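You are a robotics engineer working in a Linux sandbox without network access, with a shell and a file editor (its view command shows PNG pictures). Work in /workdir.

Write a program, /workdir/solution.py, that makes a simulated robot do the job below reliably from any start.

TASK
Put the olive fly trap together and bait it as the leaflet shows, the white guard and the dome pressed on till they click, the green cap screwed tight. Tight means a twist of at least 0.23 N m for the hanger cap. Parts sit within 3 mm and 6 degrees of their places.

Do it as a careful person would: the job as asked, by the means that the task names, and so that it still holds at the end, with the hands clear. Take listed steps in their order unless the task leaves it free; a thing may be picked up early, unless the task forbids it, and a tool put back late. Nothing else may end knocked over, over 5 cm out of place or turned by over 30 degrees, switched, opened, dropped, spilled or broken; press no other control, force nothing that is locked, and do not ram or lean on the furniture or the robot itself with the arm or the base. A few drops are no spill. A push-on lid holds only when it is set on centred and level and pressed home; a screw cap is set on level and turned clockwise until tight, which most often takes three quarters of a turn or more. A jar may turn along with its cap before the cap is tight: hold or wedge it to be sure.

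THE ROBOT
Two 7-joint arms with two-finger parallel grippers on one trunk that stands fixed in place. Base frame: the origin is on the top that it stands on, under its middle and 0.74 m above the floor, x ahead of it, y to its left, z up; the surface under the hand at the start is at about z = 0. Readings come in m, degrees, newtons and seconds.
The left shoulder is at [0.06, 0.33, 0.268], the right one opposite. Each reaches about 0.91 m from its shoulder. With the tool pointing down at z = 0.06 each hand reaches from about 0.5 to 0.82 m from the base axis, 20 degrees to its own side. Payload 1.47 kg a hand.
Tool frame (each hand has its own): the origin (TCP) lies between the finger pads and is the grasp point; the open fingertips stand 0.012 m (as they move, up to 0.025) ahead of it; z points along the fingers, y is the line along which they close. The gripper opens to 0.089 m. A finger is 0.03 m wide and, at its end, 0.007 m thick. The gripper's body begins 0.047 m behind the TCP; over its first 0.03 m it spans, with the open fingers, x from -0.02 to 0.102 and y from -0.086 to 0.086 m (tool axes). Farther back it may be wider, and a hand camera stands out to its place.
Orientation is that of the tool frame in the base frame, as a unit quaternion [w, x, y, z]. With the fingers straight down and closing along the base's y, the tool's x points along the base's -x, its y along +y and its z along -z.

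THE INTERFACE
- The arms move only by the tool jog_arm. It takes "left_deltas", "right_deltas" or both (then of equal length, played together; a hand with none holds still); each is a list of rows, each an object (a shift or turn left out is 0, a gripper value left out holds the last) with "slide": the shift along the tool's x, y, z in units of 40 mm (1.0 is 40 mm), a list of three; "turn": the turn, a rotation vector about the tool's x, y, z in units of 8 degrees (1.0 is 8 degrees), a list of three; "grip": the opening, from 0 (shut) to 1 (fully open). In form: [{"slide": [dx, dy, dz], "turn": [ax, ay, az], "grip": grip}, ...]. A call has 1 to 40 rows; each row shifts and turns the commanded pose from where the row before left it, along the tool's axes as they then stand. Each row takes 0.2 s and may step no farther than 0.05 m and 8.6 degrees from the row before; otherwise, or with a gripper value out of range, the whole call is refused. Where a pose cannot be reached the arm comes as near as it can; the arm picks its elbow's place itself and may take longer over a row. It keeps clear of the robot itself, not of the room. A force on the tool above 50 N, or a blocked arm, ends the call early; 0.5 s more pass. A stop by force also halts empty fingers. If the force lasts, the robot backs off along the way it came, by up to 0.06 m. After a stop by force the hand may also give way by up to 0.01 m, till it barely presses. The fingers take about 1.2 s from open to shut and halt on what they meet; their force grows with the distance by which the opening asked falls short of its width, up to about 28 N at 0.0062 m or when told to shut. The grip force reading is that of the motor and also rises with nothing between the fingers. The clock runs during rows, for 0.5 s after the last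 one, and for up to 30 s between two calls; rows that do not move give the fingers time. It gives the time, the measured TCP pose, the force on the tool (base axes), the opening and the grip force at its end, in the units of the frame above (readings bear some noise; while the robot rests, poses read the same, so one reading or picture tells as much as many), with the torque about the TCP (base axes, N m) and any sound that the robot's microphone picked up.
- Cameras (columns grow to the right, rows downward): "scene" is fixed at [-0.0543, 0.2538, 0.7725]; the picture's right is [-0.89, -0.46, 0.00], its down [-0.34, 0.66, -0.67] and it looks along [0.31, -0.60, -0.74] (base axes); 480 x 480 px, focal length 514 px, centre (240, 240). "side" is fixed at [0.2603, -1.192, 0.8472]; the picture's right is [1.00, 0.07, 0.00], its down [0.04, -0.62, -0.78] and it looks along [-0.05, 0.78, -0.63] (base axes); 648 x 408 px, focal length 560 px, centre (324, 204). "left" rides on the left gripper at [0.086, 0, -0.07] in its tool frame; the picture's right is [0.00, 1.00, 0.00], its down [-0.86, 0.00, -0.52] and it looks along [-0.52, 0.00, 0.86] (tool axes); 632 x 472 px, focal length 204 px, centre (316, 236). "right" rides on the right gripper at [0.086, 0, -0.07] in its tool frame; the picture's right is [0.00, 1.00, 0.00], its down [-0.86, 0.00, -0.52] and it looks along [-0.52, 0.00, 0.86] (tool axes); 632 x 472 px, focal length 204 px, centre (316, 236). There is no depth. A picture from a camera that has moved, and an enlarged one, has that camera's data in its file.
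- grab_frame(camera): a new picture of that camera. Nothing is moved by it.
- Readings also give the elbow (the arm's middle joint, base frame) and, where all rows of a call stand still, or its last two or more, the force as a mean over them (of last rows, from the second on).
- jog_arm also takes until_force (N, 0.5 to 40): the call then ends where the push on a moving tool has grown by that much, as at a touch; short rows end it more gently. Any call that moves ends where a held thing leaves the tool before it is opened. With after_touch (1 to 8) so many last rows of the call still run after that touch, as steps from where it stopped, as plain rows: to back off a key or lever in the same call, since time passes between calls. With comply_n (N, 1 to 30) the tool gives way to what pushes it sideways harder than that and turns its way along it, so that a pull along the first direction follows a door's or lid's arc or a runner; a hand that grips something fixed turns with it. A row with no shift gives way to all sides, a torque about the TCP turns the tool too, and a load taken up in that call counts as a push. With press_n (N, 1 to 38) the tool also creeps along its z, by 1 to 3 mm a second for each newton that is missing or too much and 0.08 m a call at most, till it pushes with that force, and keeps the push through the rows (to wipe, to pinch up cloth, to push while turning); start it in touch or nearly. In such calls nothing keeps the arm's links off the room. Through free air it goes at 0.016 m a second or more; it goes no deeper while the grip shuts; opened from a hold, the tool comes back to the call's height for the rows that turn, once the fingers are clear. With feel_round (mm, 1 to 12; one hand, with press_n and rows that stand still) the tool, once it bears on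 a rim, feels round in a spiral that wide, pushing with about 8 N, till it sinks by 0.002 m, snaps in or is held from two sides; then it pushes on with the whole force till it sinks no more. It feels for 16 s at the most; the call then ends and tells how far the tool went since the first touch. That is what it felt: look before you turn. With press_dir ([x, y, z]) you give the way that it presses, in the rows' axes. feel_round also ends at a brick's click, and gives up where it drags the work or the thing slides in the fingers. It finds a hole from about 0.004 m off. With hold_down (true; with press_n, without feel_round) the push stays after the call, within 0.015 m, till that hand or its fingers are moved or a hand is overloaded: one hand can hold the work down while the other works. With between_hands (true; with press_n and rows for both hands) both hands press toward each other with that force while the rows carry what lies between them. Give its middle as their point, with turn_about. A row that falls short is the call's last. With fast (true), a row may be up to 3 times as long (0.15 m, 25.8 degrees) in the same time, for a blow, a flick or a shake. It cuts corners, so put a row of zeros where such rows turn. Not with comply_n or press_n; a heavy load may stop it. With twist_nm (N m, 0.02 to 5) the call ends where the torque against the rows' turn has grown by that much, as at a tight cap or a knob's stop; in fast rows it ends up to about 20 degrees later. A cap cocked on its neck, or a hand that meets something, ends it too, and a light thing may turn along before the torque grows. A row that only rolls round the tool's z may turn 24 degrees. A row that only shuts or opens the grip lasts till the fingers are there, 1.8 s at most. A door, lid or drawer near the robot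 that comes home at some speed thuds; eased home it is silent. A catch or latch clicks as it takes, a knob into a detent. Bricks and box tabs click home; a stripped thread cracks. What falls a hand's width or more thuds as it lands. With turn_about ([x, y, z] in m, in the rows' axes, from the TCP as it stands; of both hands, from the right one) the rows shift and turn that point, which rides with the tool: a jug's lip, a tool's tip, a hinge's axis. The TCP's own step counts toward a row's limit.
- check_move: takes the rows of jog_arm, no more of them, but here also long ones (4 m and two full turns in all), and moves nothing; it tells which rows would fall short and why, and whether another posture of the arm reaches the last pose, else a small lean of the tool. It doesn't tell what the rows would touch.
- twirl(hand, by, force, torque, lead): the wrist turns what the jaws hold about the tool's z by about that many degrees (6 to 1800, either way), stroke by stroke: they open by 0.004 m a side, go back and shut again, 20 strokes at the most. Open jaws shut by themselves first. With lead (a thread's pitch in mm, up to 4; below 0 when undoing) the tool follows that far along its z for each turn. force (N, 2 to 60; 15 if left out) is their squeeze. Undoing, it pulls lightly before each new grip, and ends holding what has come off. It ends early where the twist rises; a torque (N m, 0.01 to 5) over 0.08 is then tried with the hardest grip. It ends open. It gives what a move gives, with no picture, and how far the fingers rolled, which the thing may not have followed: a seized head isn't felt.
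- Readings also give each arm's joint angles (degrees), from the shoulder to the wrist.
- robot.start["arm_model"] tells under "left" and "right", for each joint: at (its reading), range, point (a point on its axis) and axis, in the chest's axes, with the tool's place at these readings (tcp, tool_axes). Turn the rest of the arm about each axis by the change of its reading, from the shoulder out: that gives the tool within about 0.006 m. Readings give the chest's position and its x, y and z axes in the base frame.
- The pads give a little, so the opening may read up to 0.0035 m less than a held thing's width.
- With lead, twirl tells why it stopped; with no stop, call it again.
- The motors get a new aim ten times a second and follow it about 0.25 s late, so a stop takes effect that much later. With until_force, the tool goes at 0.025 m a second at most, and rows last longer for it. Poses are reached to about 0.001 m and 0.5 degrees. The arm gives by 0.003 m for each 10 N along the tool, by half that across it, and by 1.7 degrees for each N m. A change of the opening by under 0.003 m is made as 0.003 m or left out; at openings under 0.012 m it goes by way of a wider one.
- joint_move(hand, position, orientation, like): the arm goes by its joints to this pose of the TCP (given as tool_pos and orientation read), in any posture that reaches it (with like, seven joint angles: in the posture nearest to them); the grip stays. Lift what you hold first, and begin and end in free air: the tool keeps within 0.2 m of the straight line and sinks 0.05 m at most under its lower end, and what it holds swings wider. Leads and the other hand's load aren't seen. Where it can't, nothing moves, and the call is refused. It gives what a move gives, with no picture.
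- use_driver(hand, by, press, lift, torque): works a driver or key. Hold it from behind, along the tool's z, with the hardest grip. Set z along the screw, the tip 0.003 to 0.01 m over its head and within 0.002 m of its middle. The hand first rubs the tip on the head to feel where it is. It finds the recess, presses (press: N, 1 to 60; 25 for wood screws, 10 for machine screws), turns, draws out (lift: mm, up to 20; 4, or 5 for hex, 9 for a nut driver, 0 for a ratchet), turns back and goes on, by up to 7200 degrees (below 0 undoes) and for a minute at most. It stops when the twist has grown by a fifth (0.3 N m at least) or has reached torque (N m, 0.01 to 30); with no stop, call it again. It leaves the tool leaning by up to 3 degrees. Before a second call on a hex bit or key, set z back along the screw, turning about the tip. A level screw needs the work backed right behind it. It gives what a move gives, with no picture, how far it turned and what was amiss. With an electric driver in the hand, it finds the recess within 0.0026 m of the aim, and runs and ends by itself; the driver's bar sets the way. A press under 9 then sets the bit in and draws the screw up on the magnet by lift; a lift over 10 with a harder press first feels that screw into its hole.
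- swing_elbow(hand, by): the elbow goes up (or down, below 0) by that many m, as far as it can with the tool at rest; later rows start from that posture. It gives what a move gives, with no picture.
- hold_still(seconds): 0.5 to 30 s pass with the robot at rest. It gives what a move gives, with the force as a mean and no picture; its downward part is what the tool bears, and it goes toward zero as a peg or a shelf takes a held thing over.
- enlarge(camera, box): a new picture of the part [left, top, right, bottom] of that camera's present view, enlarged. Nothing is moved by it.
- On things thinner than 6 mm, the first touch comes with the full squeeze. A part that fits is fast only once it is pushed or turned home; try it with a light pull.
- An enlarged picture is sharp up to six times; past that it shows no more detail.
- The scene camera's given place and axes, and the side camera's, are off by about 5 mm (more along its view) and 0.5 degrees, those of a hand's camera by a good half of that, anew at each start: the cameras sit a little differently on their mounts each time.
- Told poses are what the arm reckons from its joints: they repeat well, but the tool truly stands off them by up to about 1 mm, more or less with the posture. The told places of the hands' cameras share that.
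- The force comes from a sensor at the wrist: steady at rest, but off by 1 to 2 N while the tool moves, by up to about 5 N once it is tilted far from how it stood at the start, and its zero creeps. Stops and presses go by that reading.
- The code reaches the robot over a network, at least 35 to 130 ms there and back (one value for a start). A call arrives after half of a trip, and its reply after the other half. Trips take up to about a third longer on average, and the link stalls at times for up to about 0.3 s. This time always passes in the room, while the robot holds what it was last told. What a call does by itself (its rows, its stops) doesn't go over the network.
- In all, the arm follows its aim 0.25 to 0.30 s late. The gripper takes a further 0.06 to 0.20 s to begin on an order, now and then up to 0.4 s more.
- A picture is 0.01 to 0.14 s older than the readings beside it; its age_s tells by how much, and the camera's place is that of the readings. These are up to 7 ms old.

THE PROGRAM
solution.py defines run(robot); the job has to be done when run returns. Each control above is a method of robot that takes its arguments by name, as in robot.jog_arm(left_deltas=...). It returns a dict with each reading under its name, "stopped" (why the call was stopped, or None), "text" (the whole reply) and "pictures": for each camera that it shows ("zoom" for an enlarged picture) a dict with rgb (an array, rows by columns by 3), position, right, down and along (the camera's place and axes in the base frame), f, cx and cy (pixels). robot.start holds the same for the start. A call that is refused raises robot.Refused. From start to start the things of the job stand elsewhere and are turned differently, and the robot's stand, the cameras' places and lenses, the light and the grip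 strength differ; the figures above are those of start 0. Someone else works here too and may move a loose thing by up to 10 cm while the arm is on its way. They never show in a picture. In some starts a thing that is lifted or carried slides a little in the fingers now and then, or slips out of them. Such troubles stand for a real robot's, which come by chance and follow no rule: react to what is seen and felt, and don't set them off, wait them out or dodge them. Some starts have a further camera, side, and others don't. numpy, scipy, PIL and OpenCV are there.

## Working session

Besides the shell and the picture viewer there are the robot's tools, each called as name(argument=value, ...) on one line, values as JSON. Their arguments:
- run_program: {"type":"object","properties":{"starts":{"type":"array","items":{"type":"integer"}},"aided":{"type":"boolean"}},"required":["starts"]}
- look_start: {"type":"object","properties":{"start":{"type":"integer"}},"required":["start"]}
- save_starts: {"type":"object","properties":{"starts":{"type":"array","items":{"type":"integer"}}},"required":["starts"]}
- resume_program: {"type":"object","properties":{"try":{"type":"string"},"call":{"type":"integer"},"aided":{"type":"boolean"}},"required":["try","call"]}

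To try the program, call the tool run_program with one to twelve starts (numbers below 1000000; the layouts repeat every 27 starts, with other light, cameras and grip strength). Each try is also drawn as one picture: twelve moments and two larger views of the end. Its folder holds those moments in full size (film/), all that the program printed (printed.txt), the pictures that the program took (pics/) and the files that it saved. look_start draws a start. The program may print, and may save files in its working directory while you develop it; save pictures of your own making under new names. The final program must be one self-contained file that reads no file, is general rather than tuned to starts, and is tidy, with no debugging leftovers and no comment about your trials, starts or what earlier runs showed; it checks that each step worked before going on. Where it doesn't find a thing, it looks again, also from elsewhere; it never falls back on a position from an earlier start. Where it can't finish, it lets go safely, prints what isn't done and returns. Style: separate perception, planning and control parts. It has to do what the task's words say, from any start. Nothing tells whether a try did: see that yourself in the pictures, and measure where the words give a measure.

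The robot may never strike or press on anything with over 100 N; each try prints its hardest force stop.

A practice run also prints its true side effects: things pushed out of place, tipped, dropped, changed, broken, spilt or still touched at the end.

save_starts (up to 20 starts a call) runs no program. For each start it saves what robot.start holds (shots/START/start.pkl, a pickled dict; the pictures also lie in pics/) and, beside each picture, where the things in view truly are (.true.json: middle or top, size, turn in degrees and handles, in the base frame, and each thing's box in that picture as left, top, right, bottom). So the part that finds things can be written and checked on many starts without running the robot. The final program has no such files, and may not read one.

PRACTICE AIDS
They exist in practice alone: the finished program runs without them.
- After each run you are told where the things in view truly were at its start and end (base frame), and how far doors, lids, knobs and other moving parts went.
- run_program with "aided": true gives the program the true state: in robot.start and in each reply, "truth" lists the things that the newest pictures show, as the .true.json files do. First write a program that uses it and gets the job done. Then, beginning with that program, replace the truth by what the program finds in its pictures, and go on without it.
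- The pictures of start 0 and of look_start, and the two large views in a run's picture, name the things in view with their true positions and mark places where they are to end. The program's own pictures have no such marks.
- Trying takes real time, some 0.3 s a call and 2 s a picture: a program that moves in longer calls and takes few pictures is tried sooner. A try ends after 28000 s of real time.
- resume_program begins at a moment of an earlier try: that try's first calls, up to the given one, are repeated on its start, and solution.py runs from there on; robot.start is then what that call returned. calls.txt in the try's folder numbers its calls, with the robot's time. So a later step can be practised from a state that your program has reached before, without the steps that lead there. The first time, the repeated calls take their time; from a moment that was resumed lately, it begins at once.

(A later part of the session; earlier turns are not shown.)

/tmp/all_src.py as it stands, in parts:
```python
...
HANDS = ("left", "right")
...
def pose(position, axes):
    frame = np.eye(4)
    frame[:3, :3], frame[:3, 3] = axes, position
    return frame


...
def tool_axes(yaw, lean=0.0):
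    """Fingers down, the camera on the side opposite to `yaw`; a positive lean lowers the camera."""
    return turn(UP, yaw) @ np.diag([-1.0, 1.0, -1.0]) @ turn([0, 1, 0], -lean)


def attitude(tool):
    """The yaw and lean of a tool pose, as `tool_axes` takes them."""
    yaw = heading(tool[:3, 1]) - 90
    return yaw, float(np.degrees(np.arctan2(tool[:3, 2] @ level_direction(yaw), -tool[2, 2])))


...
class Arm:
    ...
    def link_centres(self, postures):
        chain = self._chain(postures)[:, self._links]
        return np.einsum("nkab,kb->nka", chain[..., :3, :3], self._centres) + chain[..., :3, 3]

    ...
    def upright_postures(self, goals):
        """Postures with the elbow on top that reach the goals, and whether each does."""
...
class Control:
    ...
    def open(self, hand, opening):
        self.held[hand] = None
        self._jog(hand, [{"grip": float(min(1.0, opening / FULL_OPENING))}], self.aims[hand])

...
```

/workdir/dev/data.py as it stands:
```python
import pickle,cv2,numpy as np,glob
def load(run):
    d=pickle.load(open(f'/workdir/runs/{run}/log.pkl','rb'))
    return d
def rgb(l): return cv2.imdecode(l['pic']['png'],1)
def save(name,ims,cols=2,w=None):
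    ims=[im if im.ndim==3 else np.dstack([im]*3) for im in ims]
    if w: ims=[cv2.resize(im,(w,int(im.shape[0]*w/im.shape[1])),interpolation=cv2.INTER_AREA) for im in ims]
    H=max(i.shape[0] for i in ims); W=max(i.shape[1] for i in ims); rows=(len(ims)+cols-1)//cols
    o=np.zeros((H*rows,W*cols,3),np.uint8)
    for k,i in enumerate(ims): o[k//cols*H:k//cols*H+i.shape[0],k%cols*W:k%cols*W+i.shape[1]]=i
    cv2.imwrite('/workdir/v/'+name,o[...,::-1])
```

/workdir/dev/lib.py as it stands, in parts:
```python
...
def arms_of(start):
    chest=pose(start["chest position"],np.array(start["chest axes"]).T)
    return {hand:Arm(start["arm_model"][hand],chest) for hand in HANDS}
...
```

```bash
cd /workdir && sed -n 200,222p runs/023_start12/printed.txt | cut -c1-210; tail -5 /tmp/q1.txt | cut -c1-200
```

```text
   347.5 r pick                         p[227.9, -55.4, 31.4] y -60 l 34 w67.7 F[0.4, -0.4, 0.7] Tz-0.01 q3 4 q7 -23  
   349.3 r shut<pick                    p[227.8, -55.4, 31.5] y -60 l 34 w50.0 F[0.2, -0.3, 0.9] Tz-0.01 q3 4 q7 -23  
   354.4 r set_down                     p[337.3, 7.9, 46.8] y-120 l-56 w50.0 F[0.4, -0.7, 0.1] Tz0.07 q3 -9 q7 -172  
   in hand hanger cap [ 0.  -0.7  0.1] tilt 1 expected 0.1
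   355.3 r set_down                     p[337.3, 6.4, 46.6] y-120 l-56 w50.0 F[0.4, -0.7, 0.2] Tz0.07 q3 -9 q7 -172  
   357.9 r feel_down<set_down           p[337.0, 6.9, 32.9] y-120 l-56 w50.0 F[0.5, -0.5, 0.6] Tz0.08 q3 -9 q7 -173 stopped in row 10 (right hand): the force on the tool changed by as much as was asked; the 
   359.1 r open<let_go<set_down         p[337.0, 6.9, 32.9] y-120 l-56 w62.4 F[0.5, -0.6, 0.4] Tz0.08 q3 -9 q7 -173  
   360.8 r back_off<set_down            p[308.2, -44.6, 71.9] y-120 l-56 w62.4 F[0.4, -0.7, 0.3] Tz0.07 q3 -10 q7 -172  
   363.3 r lift_to<back_off<set_down    p[308.2, -44.2, 200.4] y-120 l-56 w62.4 F[0.7, -0.7, 0.3] Tz0.09 q3 -4 q7 -143  
   367.9 r leap<choose_grasp<pick       p[340.3, 12.4, 200.3] y-180 l  0 w62.4 F[0.5, -0.4, 0.5] Tz0.00 q3 4 q7 50  
   369.0 r open<pick                    p[340.2, 12.5, 200.4] y-180 l  0 w68.4 F[0.6, -0.3, 0.4] Tz0.00 q3 4 q7 50  
   369.8 r pick                         p[340.2, 12.5, 200.4] y-180 l  0 w68.4 F[0.5, -0.4, 0.4] Tz0.00 q3 4 q7 50  
   371.5 r pick                         p[338.9, 12.0, 93.5] y-180 l  0 w68.4 F[0.4, -0.4, 0.7] Tz0.01 q3 5 q7 51  
   372.4 r pick                         p[339.4, 12.1, 88.9] y-180 l  0 w68.4 F[0.6, -0.6, 0.7] Tz0.00 q3 5 q7 51  
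   376.1 r feel_down<pick               p[339.9, 12.0, 34.4] y-180 l  0 w68.4 F[0.3, -0.3, 1.0] Tz0.01 q3 2 q7 51  
   378.1 r shut<pick                    p[339.7, 12.1, 34.4] y-180 l  0 w50.0 F[0.4, -0.4, 1.0] Tz0.01 q3 2 q7 51  
   382.1 r reach<line_up<insert         p[272.8, 189.8, 206.1] y-135 l  0 w50.0 F[0.3, -0.6, 0.8] Tz0.00 q3 14 q7 26  
   in hand hanger cap [-0.  -0.   0.2] tilt 0 expected 0.1
   383.1 r line_up<insert               p[273.1, 189.4, 205.8] y-135 l  0 w50.0 F[0.4, -0.4, 0.4] Tz0.00 q3 14 q7 26  
   385.1 r feel_down<insert             p[273.5, 189.5, 180.7] y-135 l  0 w50.0 F[0.6, -0.2, 0.5] Tz0.00 q3 14 q7 26  
   386.4 r feel_down<insert             p[273.3, 189.6, 177.5] y-135 l  0 w50.0 F[0.5, -0.4, 0.7] Tz0.00 q3 14 q7 26  
   388.7 r feel_down<insert             p[273.2, 189.8, 166.3] y-135 l  0 w50.0 F[0.7, 0.2, 1.2] Tz0.01 q3 14 q7 26 stopped in row 8 (right hand): the force on the tool changed by as much as was asked; the  
   390.7 r roll<screw_tight             p[273.5, 191.3, 165.7] y-209 l  0 w50.0 F[0.0, 0.1, 9.7] Tz0.04 q3 4 q7 98  
       fly trap  dy -11 dx -0..6 | left harv dy 36 dx 3..5
023_start13 19s base 2.0 y-0.6 | dome 0.8 | hanger 9.2 TILT(0/90) | lure c 1.0 | scent  0.5 | bee gu 1.8 | tablet 0.2 | tablet 1.3
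       fly trap  dy -3 dx -2..4 | right har dy -6 dx 18..2 | left harv dy 6 dx 4..6
023_start29 19s base 1.2 y-0.0 | dome 0.7 | hanger 3.1 h-2 | lure c 0.6 | scent  1.3 | bee gu 1.3 | tablet 1.1 | tablet 1.5
       fly trap  dy -1 dx 3..3 | left harv dy 6 dx 4..6
```

```bash
cd /workdir && cat > q5.py <<'E'
exec(open('dev/lib.py').read())
d=load('023_start12')
for i in range(86,93):
    l=d['log'][i]; print(i,l['tag'],l['seated'],l['tools'][l['hand']][:3,3].round(3),[(t['name'],t['centre']) for t in l['truth'] if t['name'] in('fly trap base','trap dome')], l['frames'][0][:3,3].round(3))
E
python q5.py; grep -v "^ *[0-9.]* [lr] " runs/023_start12/printed.txt | cut -c1-150
```

```text
86 watch [False, True, False, True, True, True, True, True] [0.276 0.203 0.22 ] [('fly trap base', [0.276, 0.203, 0.021]), ('trap dome', [0.276, 0.203, 0.084])] [0.276 0.203 0.   ]
87 watch [False, True, False, True, True, True, True, True] [0.276 0.203 0.16 ] [('fly trap base', [0.276, 0.203, 0.021]), ('trap dome', [0.276, 0.203, 0.084])] [0.276 0.203 0.   ]
88 grip [False, True, False, True, True, True, True, True] [0.276 0.203 0.161] [('fly trap base', [0.276, 0.203, 0.021]), ('trap dome', [0.276, 0.203, 0.084])] [0.276 0.203 0.   ]
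89 held [False, True, False, True, True, True, True, True] [0.276 0.203 0.207] [('fly trap base', [0.276, 0.203, 0.067]), ('trap dome', [0.276, 0.203, 0.13])] [0.276 0.203 0.   ]
90 trap [False, True, False, True, True, True, True, True] [0.276 0.203 0.207] [('fly trap base', [0.276, 0.203, 0.067]), ('trap dome', [0.276, 0.203, 0.13])] [0.276 0.203 0.   ]
91 sits [False, True, False, True, True, True, True, True] [0.28  0.205 0.224] [('fly trap base', [0.28, 0.208, 0.021]), ('trap dome', [0.28, 0.208, 0.084])] [0.276 0.203 0.   ]
   in hand tablet [ 0.7 -0.2 -0. ] tilt 0 expected 0.1
   in hand tablet [ 0.1 -0.1  0.4] tilt 0 expected 0.1
   sits tablet 0.2 0.0
   in hand tablet [-0.4 -0.6 -0.4] tilt 0 expected 0.1
   in hand tablet [ 0.9 -0.   0.4] tilt 0 expected 0.3
   sits tablet 0.6 0.0
   in hand bee guard [-0.  -0.2  0. ] tilt 0 expected 0.0
   in hand bee guard [-0.3 -0.5  0.3] tilt 0 expected 0.1
   sits bee guard 0.0 0.0
   in hand dome [ 0.1 -0.1  2.7] tilt 0 expected 0.2
   sits dome 0.0 0.0
   in hand lure cage [ 0.8  0.1 -0.1] tilt 0 expected 0.2
   sits lure cage 1.0 0.0
   in hand scent lure [ 0.6 -0.3  0.2] tilt 0 expected 0.1
   sits scent lure 1.0 0.0
   in hand hanger cap [-0.2  0.6 -0.2] tilt 90 expected 89.9
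hanger cap: it is not where it was
   in hand hanger cap [ 0.  -0.7  0.1] tilt 1 expected 0.1
   in hand hanger cap [-0.  -0.   0.2] tilt 0 expected 0.1
The cap took a twist of 0.35 N m.
hanger cap: the arm fell short
   CANNOT right [ 0.293 -0.097  0.35 ] [-135.    0.] right hand would fall short: row 1 (row 1: the arm would meet the other arm; short by 0.02 m and 
   CANNOT right [ 0.293 -0.097  0.35 ] [-135.    0.] right hand would fall short: row 1 (row 1: the arm would meet the other arm; short by 0.02 m and 
   CANNOT right [0.279 0.208 0.161] [-105.    0.] right hand would fall short: row 1, 2, 3, 4, 5, 6, 7, 8, 9, 10, 11 (row 1: the arm would meet the ot
   CANNOT right [0.279 0.208 0.161] [-105.    0.] right hand would fall short: row 1, 2, 3, 4, 5, 6, 7, 8, 9, 10, 11 (row 1: the arm would meet the ot
   CANNOT right [ 0.293 -0.097  0.35 ] [-135.    0.] right hand would fall short: row 1 (row 1: the arm would meet the other arm; short by 0.02 m and 
   CANNOT right [ 0.293 -0.097  0.35 ] [-135.    0.] right hand would fall short: row 1 (row 1: the arm would meet the other arm; short by 0.02 m and 
   CANNOT right [0.279 0.208 0.161] [-90.   0.] right hand would fall short: row 1, 2, 3, 4, 5, 6, 7, 8, 9 (row 1: the arm would meet the other arm; s
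   CANNOT right [0.279 0.208 0.161] [-90.   0.] right hand would fall short: row 1, 2, 3, 4, 5, 6, 7, 8, 9 (row 1: the arm would meet the other arm; s
   CANNOT right [ 0.293 -0.097  0.35 ] [-135.    0.] right hand would fall short: row 1 (row 1: the arm would meet the other arm; short by 0.02 m and 
   CANNOT right [ 0.293 -0.097  0.35 ] [-135.    0.] right hand would fall short: row 1 (row 1: the arm would meet the other arm; short by 0.02 m and 
   CANNOT right [0.279 0.208 0.161] [-120.    0.] right hand would fall short: row 1, 2, 3, 4, 5, 6, 7, 8, 9, 10, 11, 12, 13 (row 1: the arm would mee
   CANNOT right [0.279 0.208 0.161] [-120.    0.] right hand would fall short: row 1, 2, 3, 4, 5, 6, 7, 8, 9, 10, 11, 12, 13 (row 1: the arm would mee
   CANNOT right [ 0.293 -0.097  0.35 ] [-135.    0.] right hand would fall short: row 1 (row 1: the arm would meet the other arm; short by 0.02 m and 
   CANNOT right [ 0.293 -0.097  0.35 ] [-135.    0.] right hand would fall short: row 1 (row 1: the arm would meet the other arm; short by 0.02 m and 
   CANNOT right [0.279 0.208 0.161] [-135.    0.] right hand would fall short: row 1, 2, 3, 4, 5, 6, 7, 8, 9, 10, 11, 12, 13, 14, 15 (row 1: the arm w
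   CANNOT right [0.279 0.208 0.161] [-135.    0.] right hand would fall short: row 1, 2, 3, 4, 5, 6, 7, 8, 9, 10, 11, 12, 13, 14, 15 (row 1: the arm w
   CANNOT right [ 0.293 -0.097  0.35 ] [-135.    0.] right hand would fall short: row 1 (row 1: the arm would meet the other arm; short by 0.02 m and 
   CANNOT right [ 0.293 -0.097  0.35 ] [-135.    0.] right hand would fall short: row 1 (row 1: the arm would meet the other arm; short by 0.02 m and 
   CANNOT right [0.279 0.208 0.161] [-75.   0.] right hand would fall short: row 1, 2, 3, 4, 5, 6, 7 (row 1: the arm would meet the other arm; short b
   CANNOT right [0.279 0.208 0.161] [-75.   0.] right hand would fall short: row 1, 2, 3, 4, 5, 6, 7 (row 1: the arm would meet the other arm; short b
   CANNOT right [0.277 0.202 0.25 ] [-30.  -0.] right hand would fall short: row 1, 2, 3 (row 1: the arm would meet the other arm; short by 0.014 m an
   CANNOT right [0.277 0.202 0.228] [-30.  -0.] right hand would fall short: row 1, 2 (row 1: the arm would meet the other arm; short by 0.011 m and 0
   CANNOT right [ 0.293 -0.097  0.35 ] [-135.    0.] right hand would fall short: row 1 (row 1: the arm would meet the other arm; short by 0.02 m and 
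hanger cap: things are not where they were
   in hand hanger cap [-0.2  0.3 -0.4] tilt 0 expected 0.2
The cap took a twist of 0.34 N m.
   sits hanger cap 0.0 0.0
The trap is put together and baited.
real 710 cpu 15 pictures 92Traceback (most recent call last):
  File "/workdir/q5.py", line 4, in <module>
    l=d['log'][i]; print(i,l['tag'],l['seated'],l['tools'][l['hand']][:3,3].round(3),[(t['name'],t['centre']) for t in l['truth'] if t['name'] in('fly trap base','trap dome')], l['frames'][0][:3,3].round(3))
      ~~~~~~~~^^^
IndexError: list index out of range
```

```bash
cd /workdir && grep -n "The cap took" runs/023_start12/printed.txt; sed -n 228,262p runs/023_start12/printed.txt | cut -c1-260; grep " l " runs/023_start12/printed.txt | tail -3 | cut -c1-200; cat > q5.py <<'E'
exec(open('dev/lib.py').read())
d=load('023_start12'); arms=arms_of(d['start']); l=d['log'][86]
print(l['joints'])
for h in HANDS: print(arms[h].link_centres(l['joints'][h])[0].round(2).tolist())
E
python q5.py
```

```text
257:The cap took a twist of 0.35 N m.
324:The cap took a twist of 0.34 N m.
   401.9 r roll<screw_tight             p[273.3, 193.8, 161.5] y-202 l -0 w50.0 F[0.0, 1.1, 9.4] Tz0.04 q3 6 q7 91  
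   403.5 r open<let_go<regrip_cap       p[273.2, 193.4, 161.4] y-202 l -0 w61.2 F[0.5, -0.5, 0.6] Tz0.01 q3 6 q7 91  
   404.4 r regrip_cap<screw_tight       p[274.1, 191.3, 162.6] y-202 l -0 w61.2 F[0.4, -0.5, 0.6] Tz0.01 q3 6 q7 91  
   406.8 r roll<regrip_cap<screw_tight  p[274.1, 191.1, 163.0] y -10 l  0 w61.2 F[0.6, -0.4, 0.9] Tz0.00 q3 37 q7 -91  
   407.6 r feel_down<regrip_cap<screw_tight p[272.5, 193.9, 163.7] y -11 l -0 w61.2 F[0.4, -0.5, 0.5] Tz0.00 q3 37 q7 -90  
   409.6 r shut<regrip_cap<screw_tight  p[272.9, 193.9, 163.7] y -11 l -0 w50.0 F[0.4, -0.3, 0.7] Tz0.00 q3 37 q7 -90  
   413.8 r roll<screw_tight             p[274.9, 195.0, 162.1] y-201 l -0 w50.0 F[1.4, -2.7, 10.9] Tz0.04 q3 8 q7 91  
   415.2 r open<let_go<regrip_cap       p[274.8, 194.8, 162.0] y-201 l -0 w60.4 F[0.6, -0.4, 0.7] Tz0.00 q3 8 q7 91  
   416.1 r regrip_cap<screw_tight       p[272.5, 194.1, 163.1] y-201 l -0 w60.4 F[0.7, -0.3, 0.6] Tz0.00 q3 8 q7 91  
   418.5 r roll<regrip_cap<screw_tight  p[273.4, 193.7, 163.2] y  -9 l -0 w60.4 F[0.5, -0.4, 0.6] Tz0.00 q3 38 q7 -91  
   419.3 r feel_down<regrip_cap<screw_tight p[274.7, 195.4, 163.2] y -10 l -0 w60.4 F[0.7, -0.4, 0.9] Tz0.01 q3 38 q7 -91  
   421.3 r shut<regrip_cap<screw_tight  p[274.8, 195.5, 163.3] y -10 l -0 w50.4 F[0.6, -0.4, 1.0] Tz0.01 q3 38 q7 -91  
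   425.1 r roll<screw_tight             p[274.9, 198.9, 162.1] y-200 l -0 w50.4 F[-0.6, 0.5, 10.5] Tz0.04 q3 8 q7 91  
   426.6 r open<let_go<regrip_cap       p[274.9, 198.7, 162.2] y-200 l -0 w61.2 F[0.6, -0.3, 0.6] Tz0.00 q3 8 q7 91  
   427.5 r regrip_cap<screw_tight       p[275.0, 195.6, 161.0] y-200 l  0 w61.2 F[0.7, -0.4, 0.5] Tz-0.01 q3 8 q7 90  
   429.9 r roll<regrip_cap<screw_tight  p[274.7, 195.4, 161.6] y -10 l -0 w61.2 F[0.7, -0.2, 0.7] Tz0.00 q3 39 q7 -90  
   431.0 r feel_down<regrip_cap<screw_tight p[275.3, 199.2, 163.7] y -10 l -0 w61.2 F[0.6, -0.4, 0.8] Tz0.00 q3 39 q7 -90  
   432.9 r shut<regrip_cap<screw_tight  p[275.0, 199.5, 163.5] y -10 l  0 w50.0 F[0.7, -0.5, 0.7] Tz0.00 q3 39 q7 -90  
   437.9 r roll<screw_tight             p[276.3, 201.3, 162.8] y-199 l -0 w50.0 F[0.3, -0.6, 1.2] Tz0.02 q3 9 q7 90 stopped in row 12 (right hand): the torque grew by the amount asked; the commanded pose is 
   438.9 r open<let_go<regrip_cap       p[276.3, 201.3, 162.7] y-199 l -0 w61.2 F[0.3, -0.3, 0.5] Tz0.00 q3 9 q7 90  
   439.8 r regrip_cap<screw_tight       p[276.5, 200.9, 168.3] y-198 l -0 w61.2 F[0.5, -0.4, 0.4] Tz0.01 q3 9 q7 89  
   442.4 r roll<regrip_cap<screw_tight  p[276.3, 201.3, 168.7] y -10 l  0 w61.2 F[0.3, -0.5, 0.4] Tz0.01 q3 39 q7 -90  
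   444.2 r feel_down<regrip_cap<screw_tight p[277.0, 201.1, 144.2] y -10 l -0 w61.2 F[1.3, -0.4, 0.4] Tz-0.01 q3 39 q7 -89  
   446.0 r shut<regrip_cap<screw_tight  p[276.5, 201.3, 144.5] y -10 l -0 w50.0 F[0.6, -0.1, 0.8] Tz0.01 q3 39 q7 -89  
   448.2 r bear<screw_tight             p[277.4, 205.3, 143.6] y -10 l  0 w50.0 F[-1.4, -7.2, 30.2] Tz0.04 q3 39 q7 -89  
   449.8 r bear<screw_tight             p[277.6, 206.9, 143.6] y -14 l  0 w50.0 F[-0.2, -3.8, 29.3] Tz0.32 q3 38 q7 -85  
   451.4 r bear<screw_tight             p[278.2, 208.3, 143.6] y -19 l  0 w50.0 F[1.0, -1.0, 29.4] Tz0.33 q3 37 q7 -80  
   453.0 r bear<screw_tight             p[278.8, 208.2, 143.6] y -24 l  0 w50.0 F[1.7, -1.2, 30.4] Tz0.41 q3 36 q7 -75  
   454.6 r bear<screw_tight             p[279.0, 208.1, 143.6] y -29 l  0 w50.0 F[1.5, 0.3, 28.8] Tz0.38 q3 35 q7 -71  
The cap took a twist of 0.35 N m.
   456.3 r open<let_go                  p[279.2, 207.8, 143.8] y -29 l  0 w62.0 F[0.6, -0.1, 1.1] Tz0.00 q3 35 q7 -71  
   458.5 r check                        p[277.2, 202.5, 205.1] y -30 l -0 w62.0 F[0.6, -0.4, 0.5] Tz0.00 q3 37 q7 -72  {'right hand out of reach, approached as far as the arm can': 'row 8 (row 8: the arm would meet the other arm; short by 0.009 m and 0.0 degre
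hanger cap: the arm fell short
   CANNOT right [ 0.293 -0.097  0.35 ] [-135.    0.] right hand would fall short: row 1 (row 1: the arm would meet the other arm; short by 0.02 m and 0.0 degrees; another posture of the arm reaches the last pose)
   CANNOT right [ 0.293 -0.097  0.35 ] [-135.    0.] right hand would fall short: row 1 (row 1: the arm would meet the other arm; short by 0.02 m and 0.0 degrees; another posture of the arm reaches the last pose)
   539.2 r check                        p[280.0, 204.8, 223.5] y -67 l  0 w62.0 F[0.6, -0.8, 0.4] Tz0.00 q3 10 q7 -43  
   540.4 r lift_to<leap<reach           p[279.9, 204.9, 249.6] y -67 l  0 w62.0 F[0.7, -0.6, 0.4] Tz0.00 q3 10 q7 -43  
   543.7 r leap<reach<rest              p[155.1, -592.8, 349.8] y-250 l  0 w62.0 F[0.8, -0.5, 0.6] Tz0.00 q3 -2 q7 1  
{'left': array([-67.7, -38.3,  -1.5, 130. ,  -0.9,  88.4,   1.1]), 'right': array([ 67.5,  20.8,   0.5,  91.2,  -0.1,  68.1, -21.9])}
[[0.06, 0.33, 0.18], [0.04, 0.34, 0.24], [0.05, 0.34, 0.27], [0.12, 0.31, 0.27], [0.09, 0.26, 0.34], [0.03, 0.23, 0.39], [0.0, 0.2, 0.45], [0.01, 0.2, 0.53], [-0.05, 0.22, 0.53], [-0.01, 0.29, 0.61], [0.05, 0.33, 0.6], [0.08, 0.39, 0.6], [0.1, 0.46, 0.6], [0.17, 0.51, 0.6], [0.09, 0.54, 0.6], [0.16, 0.59, 0.6], [0.16, 0.59, 0.54]]
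[[0.06, -0.33, 0.18], [0.08, -0.34, 0.24], [0.07, -0.34, 0.27], [0.0, -0.31, 0.27], [0.03, -0.28, 0.35], [0.07, -0.27, 0.42], [0.09, -0.25, 0.49], [0.11, -0.18, 0.52], [0.17, -0.21, 0.52], [0.19, -0.11, 0.57], [0.18, -0.05, 0.55], [0.2, 0.01, 0.52], [0.22, 0.07, 0.49], [0.21, 0.15, 0.47], [0.29, 0.12, 0.47], [0.28, 0.2, 0.46], [0.28, 0.2, 0.41]]
```

```bash
cd /workdir && for s in 0 3 4 5 7 8 11 12 13 29; do echo "s$s"; grep "press_home" runs/023_start$s/printed.txt | grep feel_down | awk '{print $1,$3,$4,$5,$6, $0 ~ /heard/ ? "CLICK":""}' | sed 's/feel_down<//; s/<press_home//' | awk '{printf "%s %s %s | ", substr($2,1,7),$5,$6} END {print ""}'; done; grep -h "heard" runs/023_start*/printed.txt | sed 's/.*heard/heard/' | sort | uniq -c; grep -n "F\[" runs/023_start4/printed.txt | grep "above 50\|was 7\|stopped" | grep -v "as much as\|torque grew" | cut -c1-250
```

```text
s0
press_h 73.4]  | press_t 73.5]  | press_t 72.1] CLICK | press_h 164.5]  | press_t 164.8]  | press_t 164.6]  | press_t 163.4] CLICK | 
s3
press_h 73.5]  | press_t 73.3]  | press_t 72.9] CLICK | press_h 164.6]  | press_t 163.6] CLICK | 
s4
press_h 74.2]  | press_t 73.3] CLICK | press_h 165.2]  | press_t 165.1]  | press_t 163.9] CLICK | 
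s5
press_h 73.6]  | press_t 73.6]  | press_t 73.0] CLICK | press_h 164.7]  | press_t 164.2] CLICK | 
s7
press_h 74.1]  | press_t 73.1] CLICK | press_h 165.1]  | press_t 163.7] CLICK | 
s8
press_h 73.4]  | press_t 73.4]  | press_t 72.0] CLICK | press_h 164.5]  | press_t 164.0] CLICK | 
s11
press_h 73.6]  | press_t 72.3] CLICK | press_h 164.3]  | press_t 164.0]  | press_t 162.9] CLICK | 
s12
press_h 73.5]  | press_t 72.4] CLICK | press_h 164.6]  | press_t 164.2] CLICK | 
s13
press_h 73.7]  | press_t 72.3] CLICK | press_h 164.8]  | press_t 164.7]  | press_t 163.4] CLICK | 
s29
press_h 73.4]  | press_t 72.2] CLICK | press_h 164.6]  | press_t 164.7]  | press_t 163.3] CLICK | 
     20 heard': 'snap'}
163:   291.1 r set_down                     p[364.9, -484.8, 28.3] y  17 l 34 w50.2 F[0.9, 0.1, 0.7] Tz0.00 q3 -66 q7 42 stopped in row 3 (right hand): the force on the tool passed its limit at 70 N (the reading 
```

```bash
cd /workdir && sed -n 156,166p runs/023_start4/printed.txt | cut -c1-220; cat > q5.py <<'E'
exec(open('dev/lib.py').read())
d=load('023_start4'); arms=arms_of(d['start']); a=arms['right']
for p,y,l in (((.3649,-.4848,.0283),17,34),((.3649,-.4848,.046),17,34)):
    print(a.upright_postures(pose(p,tool_axes(y,l))[None]))
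print(a.low,a.high)
for l in d['log'][56:64]: print(l['tag'],l['tools']['right'][:3,3].round(3),np.round(attitude(l['tools']['right'])),l['joints']['right'])
E
python q5.py
```

```text
   277.8 r open<pick                    p[366.3, -486.5, 199.7] y  17 l 34 w68.0 F[1.1, -0.1, -0.1] Tz0.02 q3 -0 q7 94  
   278.6 r pick                         p[366.3, -486.5, 199.7] y  17 l 34 w68.0 F[1.2, -0.1, 0.0] Tz0.03 q3 -0 q7 94  
   280.2 r pick                         p[366.5, -486.5, 97.4] y  17 l 34 w68.0 F[1.0, -0.2, 0.1] Tz0.03 q3 -7 q7 67  
   281.1 r pick                         p[366.5, -486.2, 92.4] y  17 l 34 w68.0 F[1.0, -0.3, 0.2] Tz0.03 q3 -7 q7 65  
   284.9 r feel_down<pick               p[367.0, -486.2, 31.1] y  17 l 34 w68.0 F[0.8, -0.3, 0.3] Tz0.03 q3 -9 q7 39  
   285.8 r pick                         p[366.9, -486.1, 31.1] y  17 l 34 w68.0 F[0.8, -0.2, 0.2] Tz0.01 q3 -9 q7 39  
   287.7 r shut<pick                    p[366.8, -486.0, 31.2] y  17 l 34 w50.2 F[0.7, -0.3, 0.5] Tz0.02 q3 -9 q7 40  
   291.1 r set_down                     p[364.9, -484.8, 28.3] y  17 l 34 w50.2 F[0.9, 0.1, 0.7] Tz0.00 q3 -66 q7 42 stopped in row 3 (right hand): the force on the tool passed its limit at 70 N (the reading 
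hanger cap: the arm stopped in row 3 (right hand): the force on the tool passed its limit at 70 N (the readings are from after the stop); the commanded pose is now the measured one
   291.8 r regain                       p[365.2, -485.2, 42.4] y  17 l 34 w50.2 F[1.1, -0.2, -0.4] Tz0.03 q3 -66 q7 48  
   298.2 r set_down                     p[454.0, -551.9, 46.3] y-210 l-56 w50.2 F[-0.9, 0.9, 1.3] Tz-0.15 q3 -67 q7 74  
(array([[-3.32052380e+01,  5.75969740e-01, -2.76655733e-02,
         1.59076194e+02,  9.62251882e+01,  2.56276766e+01,
         3.81933363e+01]]), array([ True]))
(array([[-3.30871012e+01, -4.11556933e+00, -2.72735582e-02,
         1.60711898e+02,  8.99476477e+01,  2.54160455e+01,
         4.52695913e+01]]), array([ True]))
[-175. -116. -175.   -3. -175.  -95. -175.] [175. 118. 175. 181. 175. 178. 175.]
held [ 0.227 -0.084  0.222] [-180.    0.] [ 67.4 -35.1 -10.2 148.8  -6.3  66.1  61.8]
trap [ 0.227 -0.084  0.222] [-180.    0.] [ 67.4 -35.1 -10.2 148.8  -6.3  66.1  61.8]
sits [ 0.227 -0.084  0.216] [-180.    0.] [ 67.6 -34.8 -10.4 149.5  -6.5  64.9  62. ]
glance [ 0.366 -0.486  0.2  ] [17. 34.] [-39.8 -36.1  -0.5 161.3  42.8  43.5  93.7]
watch [ 0.366 -0.486  0.097] [17. 34.] [-28.  -17.2  -6.7 164.1  68.1  26.2  67.3]
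watch [ 0.367 -0.486  0.031] [17. 34.] [-24.8   0.2  -8.6 158.9  95.   25.7  39.4]
grip [ 0.367 -0.486  0.031] [17. 34.] [-2.47e+01  1.00e-01 -8.60e+00  1.59e+02  9.50e+01  2.56e+01  3.95e+01]
held [ 0.454 -0.552  0.046] [-210.  -56.] [ 36.3  79.4 -66.7 155.5 -15.5 -79.2  74. ]
```

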